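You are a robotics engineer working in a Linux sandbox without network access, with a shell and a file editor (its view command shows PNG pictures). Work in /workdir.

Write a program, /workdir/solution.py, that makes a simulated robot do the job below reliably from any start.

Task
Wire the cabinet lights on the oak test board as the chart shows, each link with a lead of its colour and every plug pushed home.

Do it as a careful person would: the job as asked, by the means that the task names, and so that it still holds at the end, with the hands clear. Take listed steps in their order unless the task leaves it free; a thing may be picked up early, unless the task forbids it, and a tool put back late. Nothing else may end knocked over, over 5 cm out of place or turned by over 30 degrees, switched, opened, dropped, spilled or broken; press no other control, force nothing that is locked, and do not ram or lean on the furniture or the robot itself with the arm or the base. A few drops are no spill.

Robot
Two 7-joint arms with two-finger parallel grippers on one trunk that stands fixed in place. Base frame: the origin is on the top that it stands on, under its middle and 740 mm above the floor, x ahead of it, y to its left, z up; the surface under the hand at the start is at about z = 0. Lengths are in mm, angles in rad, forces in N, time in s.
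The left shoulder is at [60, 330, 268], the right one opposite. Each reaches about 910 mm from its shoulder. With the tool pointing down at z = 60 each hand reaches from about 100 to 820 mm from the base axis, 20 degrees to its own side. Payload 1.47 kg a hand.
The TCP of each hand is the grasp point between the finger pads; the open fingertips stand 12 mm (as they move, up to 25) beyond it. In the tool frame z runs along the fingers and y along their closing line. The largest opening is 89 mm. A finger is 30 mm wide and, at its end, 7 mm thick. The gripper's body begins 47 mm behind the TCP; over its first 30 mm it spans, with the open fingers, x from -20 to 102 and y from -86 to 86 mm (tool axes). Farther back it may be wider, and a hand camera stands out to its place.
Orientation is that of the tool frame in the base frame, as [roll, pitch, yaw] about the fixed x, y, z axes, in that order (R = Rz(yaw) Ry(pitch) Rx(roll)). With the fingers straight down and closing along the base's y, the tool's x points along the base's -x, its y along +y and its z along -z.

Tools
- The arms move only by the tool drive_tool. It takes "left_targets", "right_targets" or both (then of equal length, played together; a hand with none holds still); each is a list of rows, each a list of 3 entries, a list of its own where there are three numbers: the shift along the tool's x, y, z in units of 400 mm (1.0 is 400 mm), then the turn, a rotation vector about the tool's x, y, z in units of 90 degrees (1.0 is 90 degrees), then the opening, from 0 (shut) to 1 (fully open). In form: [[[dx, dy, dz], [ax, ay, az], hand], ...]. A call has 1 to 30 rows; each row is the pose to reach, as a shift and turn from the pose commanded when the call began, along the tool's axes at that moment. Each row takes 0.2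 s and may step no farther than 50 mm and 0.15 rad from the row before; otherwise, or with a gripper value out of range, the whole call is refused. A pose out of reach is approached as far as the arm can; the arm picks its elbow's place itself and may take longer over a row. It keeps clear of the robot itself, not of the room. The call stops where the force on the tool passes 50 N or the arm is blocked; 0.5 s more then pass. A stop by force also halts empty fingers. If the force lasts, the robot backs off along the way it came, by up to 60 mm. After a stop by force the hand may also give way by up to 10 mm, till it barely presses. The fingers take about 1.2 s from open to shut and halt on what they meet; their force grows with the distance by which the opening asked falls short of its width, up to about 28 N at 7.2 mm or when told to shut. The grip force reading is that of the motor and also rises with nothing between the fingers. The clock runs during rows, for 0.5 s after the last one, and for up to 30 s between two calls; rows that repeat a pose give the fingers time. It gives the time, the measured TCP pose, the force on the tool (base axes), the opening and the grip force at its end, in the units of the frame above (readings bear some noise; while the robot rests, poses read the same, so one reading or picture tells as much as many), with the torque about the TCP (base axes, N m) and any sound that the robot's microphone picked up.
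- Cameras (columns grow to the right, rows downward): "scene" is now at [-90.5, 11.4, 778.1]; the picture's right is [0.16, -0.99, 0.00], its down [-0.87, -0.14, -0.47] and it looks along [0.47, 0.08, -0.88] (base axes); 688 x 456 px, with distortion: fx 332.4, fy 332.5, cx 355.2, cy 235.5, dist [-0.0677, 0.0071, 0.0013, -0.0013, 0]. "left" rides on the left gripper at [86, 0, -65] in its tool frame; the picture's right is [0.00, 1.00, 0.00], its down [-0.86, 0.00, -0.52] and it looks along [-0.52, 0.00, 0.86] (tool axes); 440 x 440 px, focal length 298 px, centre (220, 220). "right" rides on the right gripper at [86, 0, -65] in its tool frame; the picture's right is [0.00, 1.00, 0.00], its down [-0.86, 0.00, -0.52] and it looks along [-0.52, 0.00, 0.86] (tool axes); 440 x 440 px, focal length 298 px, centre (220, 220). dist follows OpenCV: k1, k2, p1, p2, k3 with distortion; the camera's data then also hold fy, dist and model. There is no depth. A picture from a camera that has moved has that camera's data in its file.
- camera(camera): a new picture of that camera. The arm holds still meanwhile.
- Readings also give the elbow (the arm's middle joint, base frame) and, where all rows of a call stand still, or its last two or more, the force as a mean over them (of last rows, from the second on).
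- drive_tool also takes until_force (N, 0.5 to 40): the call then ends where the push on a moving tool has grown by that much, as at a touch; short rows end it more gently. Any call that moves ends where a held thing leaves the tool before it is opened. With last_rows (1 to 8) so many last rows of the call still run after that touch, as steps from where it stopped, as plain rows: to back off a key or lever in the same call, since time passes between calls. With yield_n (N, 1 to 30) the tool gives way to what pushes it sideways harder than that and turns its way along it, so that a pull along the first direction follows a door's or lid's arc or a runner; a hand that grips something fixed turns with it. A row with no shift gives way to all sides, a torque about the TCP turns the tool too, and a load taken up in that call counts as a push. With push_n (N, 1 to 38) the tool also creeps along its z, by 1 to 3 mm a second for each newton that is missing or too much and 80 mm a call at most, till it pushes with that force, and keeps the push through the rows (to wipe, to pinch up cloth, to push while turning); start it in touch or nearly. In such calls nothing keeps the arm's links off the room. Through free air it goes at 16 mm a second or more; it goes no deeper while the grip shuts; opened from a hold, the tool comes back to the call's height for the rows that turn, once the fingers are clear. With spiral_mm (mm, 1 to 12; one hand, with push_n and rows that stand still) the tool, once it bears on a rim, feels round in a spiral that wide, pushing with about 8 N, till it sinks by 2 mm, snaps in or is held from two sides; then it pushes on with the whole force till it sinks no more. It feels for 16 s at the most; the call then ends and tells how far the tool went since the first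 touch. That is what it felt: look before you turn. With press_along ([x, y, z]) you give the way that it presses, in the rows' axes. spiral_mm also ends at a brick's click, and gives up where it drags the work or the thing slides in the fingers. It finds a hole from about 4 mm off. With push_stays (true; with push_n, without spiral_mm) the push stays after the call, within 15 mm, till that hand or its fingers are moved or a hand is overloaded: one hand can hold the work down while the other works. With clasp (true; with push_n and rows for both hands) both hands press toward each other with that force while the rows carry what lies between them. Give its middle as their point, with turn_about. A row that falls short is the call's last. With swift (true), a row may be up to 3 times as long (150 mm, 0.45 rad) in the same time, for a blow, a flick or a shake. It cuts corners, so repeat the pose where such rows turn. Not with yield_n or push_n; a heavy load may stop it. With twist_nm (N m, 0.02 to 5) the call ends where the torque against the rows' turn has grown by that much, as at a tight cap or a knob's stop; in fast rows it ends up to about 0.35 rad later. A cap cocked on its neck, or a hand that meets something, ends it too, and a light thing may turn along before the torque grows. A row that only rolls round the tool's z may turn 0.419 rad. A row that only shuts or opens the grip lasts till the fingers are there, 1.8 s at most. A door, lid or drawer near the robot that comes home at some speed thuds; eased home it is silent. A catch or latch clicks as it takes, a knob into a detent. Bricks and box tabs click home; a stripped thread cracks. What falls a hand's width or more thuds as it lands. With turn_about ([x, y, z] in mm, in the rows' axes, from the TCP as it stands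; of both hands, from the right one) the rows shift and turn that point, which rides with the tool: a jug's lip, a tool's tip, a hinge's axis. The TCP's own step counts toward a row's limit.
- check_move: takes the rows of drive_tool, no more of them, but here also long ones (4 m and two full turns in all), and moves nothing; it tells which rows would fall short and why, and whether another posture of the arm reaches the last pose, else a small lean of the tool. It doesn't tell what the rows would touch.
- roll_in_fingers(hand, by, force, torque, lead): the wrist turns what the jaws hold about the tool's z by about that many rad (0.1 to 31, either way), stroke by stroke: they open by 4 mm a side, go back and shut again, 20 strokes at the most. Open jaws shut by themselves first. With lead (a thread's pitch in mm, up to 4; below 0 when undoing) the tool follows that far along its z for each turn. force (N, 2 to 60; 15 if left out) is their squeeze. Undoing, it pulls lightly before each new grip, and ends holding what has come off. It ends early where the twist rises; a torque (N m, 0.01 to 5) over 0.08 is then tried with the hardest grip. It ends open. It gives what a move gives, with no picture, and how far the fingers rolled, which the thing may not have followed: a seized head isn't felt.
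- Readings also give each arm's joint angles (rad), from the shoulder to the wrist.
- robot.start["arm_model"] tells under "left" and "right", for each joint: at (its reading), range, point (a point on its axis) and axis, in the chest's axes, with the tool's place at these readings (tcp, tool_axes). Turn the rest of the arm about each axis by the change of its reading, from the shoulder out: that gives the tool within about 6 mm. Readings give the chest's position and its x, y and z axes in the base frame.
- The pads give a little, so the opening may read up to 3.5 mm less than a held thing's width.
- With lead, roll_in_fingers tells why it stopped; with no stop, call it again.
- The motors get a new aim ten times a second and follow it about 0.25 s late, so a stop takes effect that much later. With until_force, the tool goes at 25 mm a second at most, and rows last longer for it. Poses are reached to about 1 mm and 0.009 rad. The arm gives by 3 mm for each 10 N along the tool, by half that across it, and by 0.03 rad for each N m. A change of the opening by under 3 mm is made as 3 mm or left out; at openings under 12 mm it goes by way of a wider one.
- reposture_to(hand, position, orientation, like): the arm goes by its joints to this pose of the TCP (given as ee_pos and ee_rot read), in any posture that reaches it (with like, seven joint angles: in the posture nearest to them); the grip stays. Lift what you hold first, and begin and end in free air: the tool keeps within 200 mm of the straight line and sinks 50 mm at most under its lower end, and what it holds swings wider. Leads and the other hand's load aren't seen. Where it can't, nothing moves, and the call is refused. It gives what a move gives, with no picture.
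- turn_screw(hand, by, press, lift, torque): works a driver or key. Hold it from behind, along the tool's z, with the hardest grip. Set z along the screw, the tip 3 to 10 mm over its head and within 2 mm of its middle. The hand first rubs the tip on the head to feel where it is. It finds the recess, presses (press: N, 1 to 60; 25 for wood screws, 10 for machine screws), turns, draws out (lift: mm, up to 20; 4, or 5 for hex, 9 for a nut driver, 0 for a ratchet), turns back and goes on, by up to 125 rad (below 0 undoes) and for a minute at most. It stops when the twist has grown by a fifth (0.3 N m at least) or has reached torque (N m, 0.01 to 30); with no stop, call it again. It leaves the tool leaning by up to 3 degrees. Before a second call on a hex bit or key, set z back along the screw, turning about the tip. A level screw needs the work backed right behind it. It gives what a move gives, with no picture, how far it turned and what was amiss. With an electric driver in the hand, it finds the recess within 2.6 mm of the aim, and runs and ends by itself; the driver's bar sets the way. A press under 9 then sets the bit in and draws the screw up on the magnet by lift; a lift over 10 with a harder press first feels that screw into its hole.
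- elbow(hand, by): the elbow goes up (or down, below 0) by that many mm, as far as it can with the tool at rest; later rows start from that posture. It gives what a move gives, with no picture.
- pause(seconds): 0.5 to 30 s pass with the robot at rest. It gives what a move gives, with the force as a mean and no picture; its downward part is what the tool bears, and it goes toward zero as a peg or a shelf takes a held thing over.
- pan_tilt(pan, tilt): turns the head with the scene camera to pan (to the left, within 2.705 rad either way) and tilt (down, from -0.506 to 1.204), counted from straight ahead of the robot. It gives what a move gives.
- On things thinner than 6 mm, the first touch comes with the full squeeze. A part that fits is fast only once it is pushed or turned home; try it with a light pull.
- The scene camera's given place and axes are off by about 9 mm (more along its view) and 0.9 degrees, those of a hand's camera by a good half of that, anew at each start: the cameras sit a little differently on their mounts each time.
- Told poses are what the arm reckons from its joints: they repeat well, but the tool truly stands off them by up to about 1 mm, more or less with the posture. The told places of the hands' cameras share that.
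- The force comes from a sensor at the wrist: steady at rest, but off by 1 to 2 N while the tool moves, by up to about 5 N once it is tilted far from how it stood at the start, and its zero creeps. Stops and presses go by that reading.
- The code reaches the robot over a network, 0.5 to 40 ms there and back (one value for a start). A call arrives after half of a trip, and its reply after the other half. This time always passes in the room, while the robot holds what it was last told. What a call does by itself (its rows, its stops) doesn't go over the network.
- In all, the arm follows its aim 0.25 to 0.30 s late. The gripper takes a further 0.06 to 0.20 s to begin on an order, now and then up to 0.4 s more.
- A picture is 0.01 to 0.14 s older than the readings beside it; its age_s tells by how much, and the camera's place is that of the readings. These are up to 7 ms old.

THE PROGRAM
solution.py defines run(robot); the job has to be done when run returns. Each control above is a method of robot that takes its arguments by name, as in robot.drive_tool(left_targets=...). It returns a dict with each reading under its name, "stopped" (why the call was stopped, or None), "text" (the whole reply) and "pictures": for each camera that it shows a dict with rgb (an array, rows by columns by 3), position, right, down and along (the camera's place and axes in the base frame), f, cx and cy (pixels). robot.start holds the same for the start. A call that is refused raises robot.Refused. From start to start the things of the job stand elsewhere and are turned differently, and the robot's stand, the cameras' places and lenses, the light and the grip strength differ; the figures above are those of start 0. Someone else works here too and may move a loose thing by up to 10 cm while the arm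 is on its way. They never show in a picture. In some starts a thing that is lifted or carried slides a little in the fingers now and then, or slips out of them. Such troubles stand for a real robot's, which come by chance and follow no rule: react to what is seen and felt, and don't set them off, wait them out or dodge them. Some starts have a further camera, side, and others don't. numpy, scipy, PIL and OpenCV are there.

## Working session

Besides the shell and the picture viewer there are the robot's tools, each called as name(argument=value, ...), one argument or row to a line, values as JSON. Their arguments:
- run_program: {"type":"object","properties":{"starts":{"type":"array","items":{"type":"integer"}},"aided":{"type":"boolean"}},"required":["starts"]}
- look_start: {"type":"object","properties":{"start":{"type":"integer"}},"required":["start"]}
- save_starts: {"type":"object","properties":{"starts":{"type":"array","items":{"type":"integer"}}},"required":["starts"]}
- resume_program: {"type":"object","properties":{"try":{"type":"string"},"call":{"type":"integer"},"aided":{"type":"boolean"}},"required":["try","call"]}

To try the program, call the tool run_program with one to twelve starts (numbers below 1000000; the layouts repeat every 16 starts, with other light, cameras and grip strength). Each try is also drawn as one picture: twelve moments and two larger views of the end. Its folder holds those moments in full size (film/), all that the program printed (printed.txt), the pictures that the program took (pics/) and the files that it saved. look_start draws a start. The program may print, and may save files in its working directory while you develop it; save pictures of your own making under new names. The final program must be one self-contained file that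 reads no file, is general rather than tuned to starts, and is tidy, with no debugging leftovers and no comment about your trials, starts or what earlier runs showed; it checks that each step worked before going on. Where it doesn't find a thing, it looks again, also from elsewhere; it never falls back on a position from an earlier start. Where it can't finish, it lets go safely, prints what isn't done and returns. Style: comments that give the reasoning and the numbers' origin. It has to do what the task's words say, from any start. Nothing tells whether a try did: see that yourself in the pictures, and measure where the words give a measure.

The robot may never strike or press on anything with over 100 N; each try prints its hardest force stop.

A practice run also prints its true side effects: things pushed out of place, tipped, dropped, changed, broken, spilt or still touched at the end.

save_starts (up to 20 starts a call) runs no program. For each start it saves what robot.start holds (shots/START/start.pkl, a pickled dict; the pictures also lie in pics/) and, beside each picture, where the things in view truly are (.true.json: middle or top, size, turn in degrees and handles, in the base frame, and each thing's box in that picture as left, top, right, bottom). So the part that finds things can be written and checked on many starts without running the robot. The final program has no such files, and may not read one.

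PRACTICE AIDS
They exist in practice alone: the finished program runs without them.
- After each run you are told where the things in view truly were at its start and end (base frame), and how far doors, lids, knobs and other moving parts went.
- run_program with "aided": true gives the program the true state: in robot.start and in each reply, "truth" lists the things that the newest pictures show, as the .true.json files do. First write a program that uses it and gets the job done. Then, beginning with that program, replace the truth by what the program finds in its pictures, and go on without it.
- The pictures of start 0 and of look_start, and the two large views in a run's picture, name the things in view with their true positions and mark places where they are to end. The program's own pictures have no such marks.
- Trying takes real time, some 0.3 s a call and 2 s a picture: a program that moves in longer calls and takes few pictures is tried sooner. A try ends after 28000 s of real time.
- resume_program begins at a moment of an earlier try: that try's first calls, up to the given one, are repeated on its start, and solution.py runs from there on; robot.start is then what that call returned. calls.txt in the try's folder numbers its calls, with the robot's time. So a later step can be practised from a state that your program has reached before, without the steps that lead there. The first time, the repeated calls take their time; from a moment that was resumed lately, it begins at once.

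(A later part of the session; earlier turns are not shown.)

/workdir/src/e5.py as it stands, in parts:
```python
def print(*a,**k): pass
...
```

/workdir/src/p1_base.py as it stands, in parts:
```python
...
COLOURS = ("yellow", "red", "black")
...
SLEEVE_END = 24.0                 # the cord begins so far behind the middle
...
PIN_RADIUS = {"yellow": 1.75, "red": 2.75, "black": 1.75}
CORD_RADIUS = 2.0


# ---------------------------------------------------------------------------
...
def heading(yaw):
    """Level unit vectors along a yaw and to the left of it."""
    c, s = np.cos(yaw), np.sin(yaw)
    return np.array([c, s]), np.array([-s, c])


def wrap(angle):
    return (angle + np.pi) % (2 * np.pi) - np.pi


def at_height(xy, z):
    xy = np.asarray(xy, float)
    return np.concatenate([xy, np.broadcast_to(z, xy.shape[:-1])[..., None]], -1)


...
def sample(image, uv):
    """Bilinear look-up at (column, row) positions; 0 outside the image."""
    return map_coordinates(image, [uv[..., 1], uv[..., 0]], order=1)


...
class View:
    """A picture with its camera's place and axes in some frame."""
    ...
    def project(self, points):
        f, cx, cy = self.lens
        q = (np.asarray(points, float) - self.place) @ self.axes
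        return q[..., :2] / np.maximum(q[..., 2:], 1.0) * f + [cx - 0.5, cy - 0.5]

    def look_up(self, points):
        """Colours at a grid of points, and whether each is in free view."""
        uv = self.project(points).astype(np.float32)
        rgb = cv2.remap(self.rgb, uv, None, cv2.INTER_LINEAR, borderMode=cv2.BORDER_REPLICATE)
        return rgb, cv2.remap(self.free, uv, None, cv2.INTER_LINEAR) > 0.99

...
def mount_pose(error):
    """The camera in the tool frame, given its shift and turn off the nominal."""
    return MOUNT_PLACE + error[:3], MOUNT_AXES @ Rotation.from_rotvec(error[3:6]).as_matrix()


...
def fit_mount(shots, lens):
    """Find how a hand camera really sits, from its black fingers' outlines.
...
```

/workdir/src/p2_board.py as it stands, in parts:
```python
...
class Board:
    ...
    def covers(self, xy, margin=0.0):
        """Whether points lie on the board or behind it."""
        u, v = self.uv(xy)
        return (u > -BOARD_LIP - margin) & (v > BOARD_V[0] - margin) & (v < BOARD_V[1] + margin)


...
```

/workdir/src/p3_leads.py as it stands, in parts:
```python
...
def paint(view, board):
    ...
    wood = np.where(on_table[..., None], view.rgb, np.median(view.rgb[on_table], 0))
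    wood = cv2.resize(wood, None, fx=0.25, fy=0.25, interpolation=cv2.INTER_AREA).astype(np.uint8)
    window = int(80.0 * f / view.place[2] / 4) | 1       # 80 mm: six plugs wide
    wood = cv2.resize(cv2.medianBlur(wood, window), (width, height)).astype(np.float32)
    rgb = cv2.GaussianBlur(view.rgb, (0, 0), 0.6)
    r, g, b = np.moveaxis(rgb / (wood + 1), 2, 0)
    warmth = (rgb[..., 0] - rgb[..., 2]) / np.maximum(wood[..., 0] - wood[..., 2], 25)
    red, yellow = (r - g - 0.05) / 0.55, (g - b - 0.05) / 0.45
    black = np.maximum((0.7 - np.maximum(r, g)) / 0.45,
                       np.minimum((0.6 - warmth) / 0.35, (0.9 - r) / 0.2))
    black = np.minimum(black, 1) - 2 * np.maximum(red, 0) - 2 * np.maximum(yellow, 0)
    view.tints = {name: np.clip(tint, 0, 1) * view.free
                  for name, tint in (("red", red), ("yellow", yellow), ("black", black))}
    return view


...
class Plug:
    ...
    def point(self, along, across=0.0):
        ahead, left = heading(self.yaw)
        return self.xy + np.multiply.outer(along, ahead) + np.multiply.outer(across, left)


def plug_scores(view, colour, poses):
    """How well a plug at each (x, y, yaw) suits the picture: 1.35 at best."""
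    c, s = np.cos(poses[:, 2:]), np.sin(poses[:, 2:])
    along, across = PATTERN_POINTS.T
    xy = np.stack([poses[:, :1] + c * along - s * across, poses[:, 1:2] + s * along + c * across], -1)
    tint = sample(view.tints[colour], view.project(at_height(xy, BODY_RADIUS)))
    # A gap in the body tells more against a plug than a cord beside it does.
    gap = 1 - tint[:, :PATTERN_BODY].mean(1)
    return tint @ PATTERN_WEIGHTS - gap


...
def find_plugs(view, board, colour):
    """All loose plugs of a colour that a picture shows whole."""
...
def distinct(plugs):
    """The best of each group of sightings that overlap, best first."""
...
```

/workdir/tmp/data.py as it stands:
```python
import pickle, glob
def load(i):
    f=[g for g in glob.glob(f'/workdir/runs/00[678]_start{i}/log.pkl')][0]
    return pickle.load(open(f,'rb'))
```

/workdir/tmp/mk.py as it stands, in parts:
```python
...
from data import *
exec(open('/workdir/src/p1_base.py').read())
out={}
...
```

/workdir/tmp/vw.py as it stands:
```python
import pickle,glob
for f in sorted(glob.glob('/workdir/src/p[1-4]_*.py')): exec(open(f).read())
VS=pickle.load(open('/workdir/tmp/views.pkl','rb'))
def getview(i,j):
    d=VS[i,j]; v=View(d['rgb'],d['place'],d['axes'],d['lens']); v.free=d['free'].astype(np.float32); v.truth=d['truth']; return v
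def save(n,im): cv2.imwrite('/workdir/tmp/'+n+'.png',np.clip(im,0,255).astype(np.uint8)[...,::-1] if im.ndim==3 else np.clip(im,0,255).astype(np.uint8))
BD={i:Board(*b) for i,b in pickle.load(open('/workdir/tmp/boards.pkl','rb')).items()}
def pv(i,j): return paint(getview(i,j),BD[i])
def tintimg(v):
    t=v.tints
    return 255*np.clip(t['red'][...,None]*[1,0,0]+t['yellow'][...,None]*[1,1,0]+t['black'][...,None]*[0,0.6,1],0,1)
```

View /workdir/tmp/a.png

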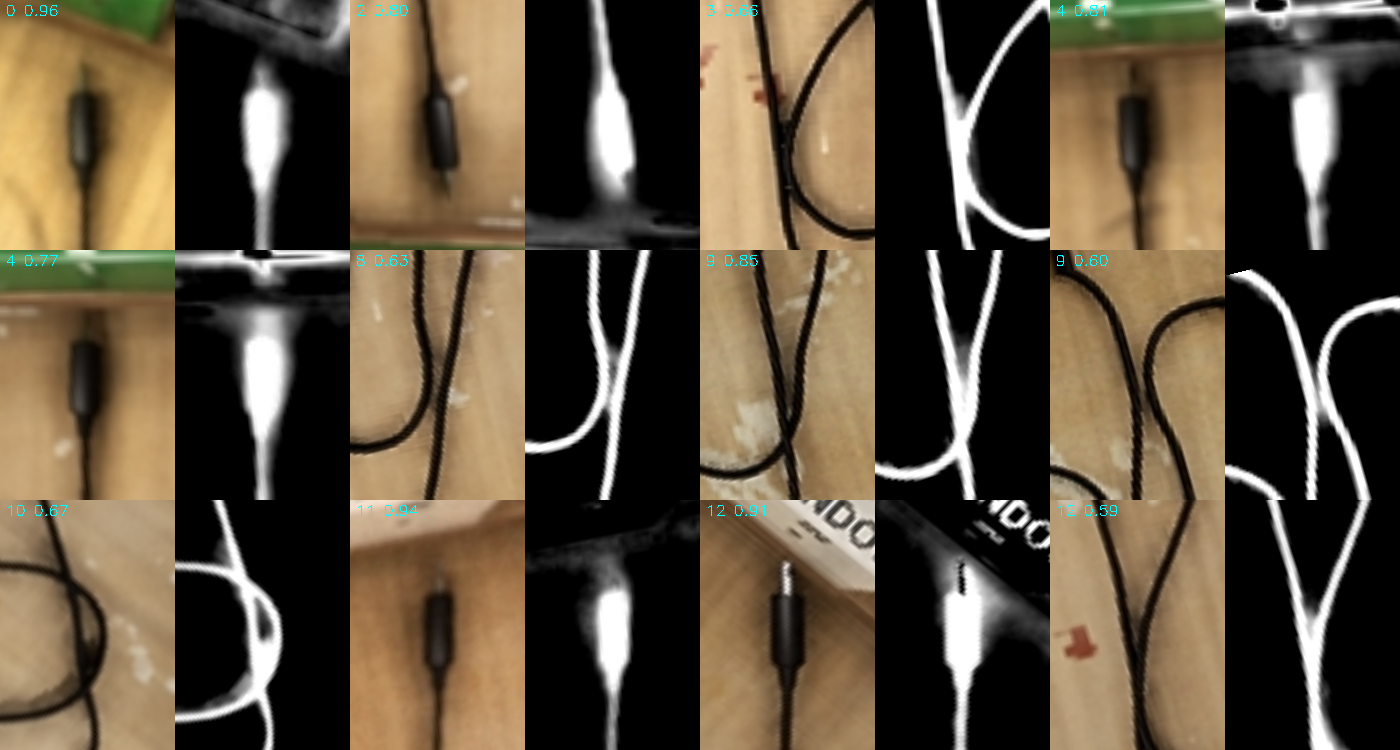

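```bash
cd /workdir && python3 - <<'E'
s=open('src/p3_leads.py').read()
s=s.replace("""    black = np.maximum((0.7 - np.maximum(r, g)) / 0.45,
                       np.minimum((0.6 - warmth) / 0.35, (0.9 - r) / 0.2))
""","""    black = np.maximum((K[0] - np.maximum(r, g)) / K[1],
                       np.minimum((K[2] - warmth) / K[3], (0.9 - r) / 0.2))
""")
s=s.replace("""    tint = sample(view.tints[colour], view.project(at_height(xy, BODY_RADIUS)))
""","""    tint = sample(view.tints[colour], view.project(at_height(xy, BODY_RADIUS))) * ~view.board.covers(xy, 5.0)
""")
s=s.replace("    return view\n","    view.board = board\n    return view\n")
s+="\nK=[0.7,0.45,0.6,0.35]\n"
open('src/p3_leads.py','w').write(s)
E
cat > tmp/t5.py <<'E'
exec(open('/workdir/tmp/vw.py').read())
# reference: hand-verified top-6 of first method, direction forward
import os
def allp(i):
    V=[pv(i,j) for j in(7,8)]
    return distinct([p for v in V for p in find_plugs(v,BD[i],'black')])
K[:]=[0.6,0.42,0.45,0.33]
REF={i:[p.xy for p in allp(i)[:6]] for i in range(16)}
for k in ([0.7,0.45,0.6,0.35],[0.6,0.42,0.45,0.33],[0.55,0.35,0.45,0.3],[0.55,0.3,0.4,0.2],[0.5,0.3,0.4,0.25],[0.5,0.25,0.35,0.2],[0.65,0.55,0.55,0.45]):
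    K[:]=k; tr=[];fa=[];flip=0
    for i in range(16):
        for p in allp(i):
            if min(np.hypot(*(r-p.xy)) for r in REF[i])<10: tr.append(p.score); flip+=abs(p.yaw)>1
            else: fa.append(p.score)
    print(k,len(tr),np.sort(tr)[:4].round(2),np.sort(fa)[-4:].round(2),flip)
E
python3 tmp/t5.py
```

```text
[0.7, 0.45, 0.6, 0.35] 96 [0.98 0.99 0.99 0.99] [0.66 0.67 0.76 0.85] 0
[0.6, 0.42, 0.45, 0.33] 96 [0.72 0.79 0.8  0.8 ] [0.45 0.51 0.69 0.74] 0
[0.55, 0.35, 0.45, 0.3] 96 [0.74 0.8  0.82 0.82] [0.45 0.5  0.64 0.74] 0
[0.55, 0.3, 0.4, 0.2] 96 [0.88 0.9  0.93 0.93] [0.49 0.54 0.57 0.75] 0
[0.5, 0.3, 0.4, 0.25] 96 [0.65 0.73 0.74 0.75] [0.39 0.47 0.6  0.74] 0
[0.5, 0.25, 0.35, 0.2] 96 [0.76 0.84 0.85 0.86] [0.45 0.47 0.51 0.7 ] 0
[0.65, 0.55, 0.55, 0.45] 96 [0.59 0.64 0.65 0.66] [0.35 0.46 0.6  0.74] 0
```

```bash
cd /workdir && python3 - <<'E'
s=open('src/p3_leads.py').read()
s=s.replace("""    black = np.maximum((K[0] - np.maximum(r, g)) / K[1],
                       np.minimum((K[2] - warmth) / K[3], (0.9 - r) / 0.2))
""","""    black = np.maximum((0.6 - np.maximum(r, g)) / 0.34,
                       np.minimum((0.47 - warmth) / 0.26, (0.9 - r) / 0.2))
""")
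s=s.replace("\nK=[0.7,0.45,0.6,0.35]\n","")
s+='''

def tints_at(views, points):
    """Every colour's tint at some points, each from the nearest view that shows it.

    The last entry is 1 where no view does.
    """
    found = np.zeros((len(COLOURS),) + points.shape[:-1])
    nearest = np.full(points.shape[:-1], np.inf)
    for view in views:
        uv = view.project(points)
        distance = np.linalg.norm(points - view.place, axis=-1)
        better = (sample(view.free, uv) > 0.99) & (distance < nearest)
        nearest[better] = distance[better]
        found[:, better] = [sample(view.tints[colour], uv[better]) for colour in COLOURS]
    return dict(zip(COLOURS + ("unseen",), [*found, np.isinf(nearest) * 1.0]))


class Trace:
    """The likeliest ways that a cord takes from a plug, to beyond its middle.

    A beam search: every step costs for the colour it lacks and for its bend,
    so that a way keeps straight on where cords cross.
    """
    STEP, BEAM = 4.0, 250
    TURNS = np.array([-0.45, -0.3, -0.18, -0.08, 0, 0.08, 0.18, 0.3, 0.45])

    def __init__(self, views, plug, z):
        ways = np.array([[*plug.point(-SLEEVE_END, t), plug.yaw + np.pi + a, 0.0, 0]
                         for t in (-3, -1.5, 0, 1.5, 3) for a in (-0.1, 0, 0.1)])
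        self.steps = [ways]                  # rows of x, y, heading, cost, parent
        for step in range(1, int((CORD_LENGTH / 2 + 40) / self.STEP)):
            parent = np.repeat(np.arange(len(ways)), len(self.TURNS))
            turn = np.tile(self.TURNS, len(ways))
            way = ways[parent, 2] + turn
            xy = ways[parent, :2] + self.STEP * heading(way)[0].T
            tints = tints_at(views, at_height(xy, sag(z, step * self.STEP)))
            hidden = np.max([t for name, t in tints.items() if name != plug.colour], 0)
            seen = np.maximum(np.minimum(tints[plug.colour] * 1.6, 1), 0.7 * hidden)
            cost = ways[parent, 3] + 1 - seen + 6 * turn ** 2
            order = np.argsort(cost)
            cells = np.round(np.c_[xy / 2.0, wrap(way) / 0.2]) @ [1e6, 1e3, 1]
            keep = order[np.sort(np.unique(cells[order], return_index=True)[1])[:self.BEAM]]
            ways = np.c_[xy, way, cost, parent][keep]
            self.steps.append(ways)

    def path(self, step, index):
        points = []
        for ways in self.steps[step::-1]:
            points.append(ways[index, :2])
            index = int(ways[index, 4])
        return np.array(points[::-1])

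    def join(self, other):
        """The cost and the course of the best cord from this plug to another."""
        half = int(CORD_LENGTH / 2 / self.STEP)
        mine, best = self.steps[half], (np.inf,)
        for step in range(half - 8, len(other.steps)):
            theirs = other.steps[step]
            gap = np.linalg.norm(mine[:, None, :2] - theirs[:, :2], axis=2)
            kink = wrap(mine[:, None, 2] - theirs[:, 2] - np.pi)
            cost = (mine[:, None, 3] + theirs[:, 3] + gap / 2 + 6 * kink ** 2
                    + ((step - half) * self.STEP / 15) ** 2)
            best = min(best, (cost.min(), step, *np.unravel_index(cost.argmin(), cost.shape)))
        cost, step, i, j = best
        return cost, np.vstack([self.path(half, i), other.path(step, j)[::-1]])


def sag(z, run):
    """A cord's height so far behind a plug at height z: it is down within 90 mm."""
    return CORD_RADIUS + (z - CORD_RADIUS) * (1 + np.cos(np.pi * np.minimum(run / 90.0, 1))) / 2
'''
open('src/p3_leads.py','w').write(s)
s=open('src/p1_base.py').read()
s=s.replace("CORD_RADIUS = 2.0\n","CORD_RADIUS = 2.0\nCORD_LENGTH = 400.0               # from sleeve to sleeve\n")
open('src/p1_base.py','w').write(s)
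E
cat > tmp/t6.py <<'E'
exec(open('/workdir/tmp/vw.py').read())
import time
def pairings(idx):
    if not idx: yield []; return
    for k in range(1,len(idx)):
        for r in pairings(idx[1:k]+idx[k+1:]): yield [(idx[0],idx[k])]+r
for i in range(16):
    t=time.time()
    V=[pv(i,j) for j in(7,8)]
    s=''
    for c,n in zip(COLOURS,(2,4,6)):
        P=distinct([p for v in V for p in find_plugs(v,BD[i],c)])[:n]
        T=[Trace(V,p,6.5) for p in P]
        J={(a,b):T[a].join(T[b]) for a in range(n) for b in range(a+1,n)}
        R=sorted((sum(min(J[p][0],40) for p in pr),pr) for pr in pairings(list(range(n))))
        ok=all(abs((P[a].xy-P[b].xy)@heading(P[a].yaw)[0])<10 and np.hypot(*(P[a].xy-P[b].xy))<70 for a,b in R[0][1])
        s+=' | %s '%('ok' if ok else 'BAD')+' '.join('%.0f(%d)'%(J[p][0],4*(len(J[p][1])-2)) for p in R[0][1])+(' m%.1f'%(R[1][0]-R[0][0]) if n>2 else '')
    print(i,s,'t %.1f'%(time.time()-t))
E
python3 tmp/t6.py
```

```text
0  | ok 4(388) | ok 6(396) 7(396) m67.9 | ok 9(392) 34(388) 26(388) m19.7 t 1.5
1  | ok 4(388) | ok 5(392) 9(388) m66.6 | ok 4(388) 5(388) 4(392) m1.2 t 1.5
2  | ok 4(388) | BAD 8(392) 10(392) m9.4 | ok 7(388) 4(392) 5(392) m57.6 t 1.5
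3  | ok 5(392) | ok 5(392) 4(392) m70.5 | ok 22(404) 4(388) 5(392) m5.6 t 1.5
4  | ok 7(392) | ok 4(396) 14(396) m15.3 | ok 14(392) 5(400) 5(388) m60.9 t 1.5
5  | ok 6(388) | ok 5(392) 4(392) m70.9 | BAD 6(388) 6(392) 10(392) m5.6 t 1.5
6  | ok 21(400) | ok 9(392) 5(392) m66.3 | ok 7(392) 15(392) 14(392) m50.4 t 1.5
7  | ok 5(388) | ok 5(392) 5(392) m69.8 | ok 5(396) 5(396) 5(392) m13.6 t 1.6
8  | ok 6(392) | BAD 14(388) 23(384) m24.6 | ok 4(388) 5(392) 21(396) m49.4 t 1.5
9  | ok 5(388) | ok 5(392) 5(392) m40.0 | ok 4(392) 4(392) 8(392) m11.7 t 1.5
10  | ok 4(388) | ok 4(392) 11(392) m65.2 | BAD 5(388) 5(388) 5(388) m4.4 t 1.5
11  | ok 5(388) | ok 12(392) 5(392) m63.3 | ok 12(392) 35(408) 13(392) m31.7 t 1.5
12  | ok 22(388) | ok 14(412) 5(396) m17.0 | BAD 9(384) 4(388) 4(392) m21.6 t 1.5
13  | ok 4(392) | ok 4(392) 5(392) m20.6 | ok 8(392) 5(388) 8(392) m26.5 t 1.5
14  | ok 16(404) | ok 6(396) 25(400) m49.3 | ok 5(388) 8(388) 4(392) m52.6 t 1.5
15  | ok 6(388) | ok 7(396) 24(400) m49.7 | BAD 4(392) 5(388) 4(392) m2.1 t 1.5
```

```bash
cd /workdir && sed -i 's/CORD_LENGTH = 400.0 /CORD_LENGTH = 390.0 /' src/p1_base.py && cat > tmp/v.py <<'E'
exec(open('/workdir/tmp/vw.py').read())
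import sys; sys.path.insert(0,'/workdir/tmp')
from data import *
T=[]
for i in (0,3):
    L=load(i); k=1;h='right'
    p=L[1+k][2]; lens=(p['f'],p['cx'],p['cy'])
    e,q=fit_mount([(L[j+k][2]['rgb'],L[j+k][3][h+'_opening']) for j in(1,3,5)],lens)
    v=View(L[5+k][2]['rgb'],*mount_pose(e),lens); print(L[5+k][3][h+'_opening'])
    z,y=np.mgrid[-45:35:0.2,-70:70:0.2]
    im=v.look_up(np.stack([0*z+16,y,z],-1))[0]; im=255*(im/255)**0.5
    for yy in range(-60,61,10): im[:,int((yy+70)*5)]=[0,255,255] if yy%20==0 else [0,120,120]
    for hh in range(0,70,10): im[int((25-hh+45)*5)]=[255,255,0]
    T.append(im)
save('a',np.hstack(T))
d=pickle.load(open('shots/0/start.pkl','rb'))
for h in ('left','right'): print([np.round(j['range'],2).tolist() for j in d['arm_model'][h]['joints']] if 'joints' in d['arm_model'][h] else d['arm_model'][h])
print(d.keys())
E
python3 tmp/v.py
```

```text
26.9
26.8
{'at': [1.19852, -0.70441, -0.70511, 2.25113, -0.43651, 1.47602, -2.47488], 'range': [[-3.05433, 3.05433], [-2.02458, 2.05949], [-3.05433, 3.05433], [-0.05236, 3.15905], [-3.05433, 3.05433], [-1.65806, 3.10669], [-3.05433, 3.05433]], 'point': [[60.0, 330.0, 0.0], [60.0, 330.0, 0.0], [-9.0, 506.7, 223.3], [33.8, 490.7, 249.2], [327.0, 301.1, 286.2], [327.0, 301.1, 286.2], [386.6, 254.2, 189.1]], 'axis': [[0.0, 0.0, -1.0], [0.9315, 0.3637, 0.0], [0.2355, -0.6032, -0.762], [0.5297, 0.7371, -0.4197], [-0.7816, 0.6164, 0.0961], [0.6194, 0.7851, 0.0013], [0.0004, -0.002, 1.0]], 'slides': [False, False, False, False, False, False, False], 'tcp': [386.6, 254.5, 39.3], 'tool_axes': [[-1.0, 0.0013, 0.0004], [0.0013, 1.0, 0.002], [-0.0004, 0.002, -1.0]]}
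{'at': [0.73915, -0.13387, -0.23056, 2.03209, -0.03246, 1.24041, -2.62026], 'range': [[-3.05433, 3.05433], [-2.02458, 2.05949], [-3.05433, 3.05433], [-0.05236, 3.15905], [-3.05433, 3.05433], [-1.65806, 3.10669], [-3.05433, 3.05433]], 'point': [[60.0, -330.0, 0.0], [60.0, -330.0, 0.0], [31.1, -356.4, 290.4], [76.6, -331.1, 297.2], [380.6, -159.5, 259.3], [380.6, -159.5, 259.3], [446.5, -121.7, 162.3]], 'axis': [[0.0, 0.0, 1.0], [-0.6736, 0.7391, 0.0], [-0.0987, -0.0899, 0.991], [-0.4885, 0.872, 0.0305], [0.8203, 0.4709, -0.3247], [-0.4979, 0.8672, -0.0003], [-0.0001, -0.0004, -1.0]], 'slides': [False, False, False, False, False, False, False], 'tcp': [446.5, -121.7, 12.5], 'tool_axes': [[-1.0, 0.0001, 0.0001], [0.0001, 1.0, -0.0004], [-0.0001, -0.0004, -1.0]]}
dict_keys(['stopped', 'text', 't', 'left_ee_pos', 'left_ee_rot', 'left_force', 'left_ft_torque', 'left_opening', 'left_gripper_force', 'left_joint angles', 'left_elbow', 'right_ee_pos', 'right_ee_rot', 'right_force', 'right_ft_torque', 'right_opening', 'right_gripper_force', 'right_joint angles', 'right_elbow', 'chest position', 'chest axes', 'head pan, tilt', 'pictures', 'arm_model'])
```

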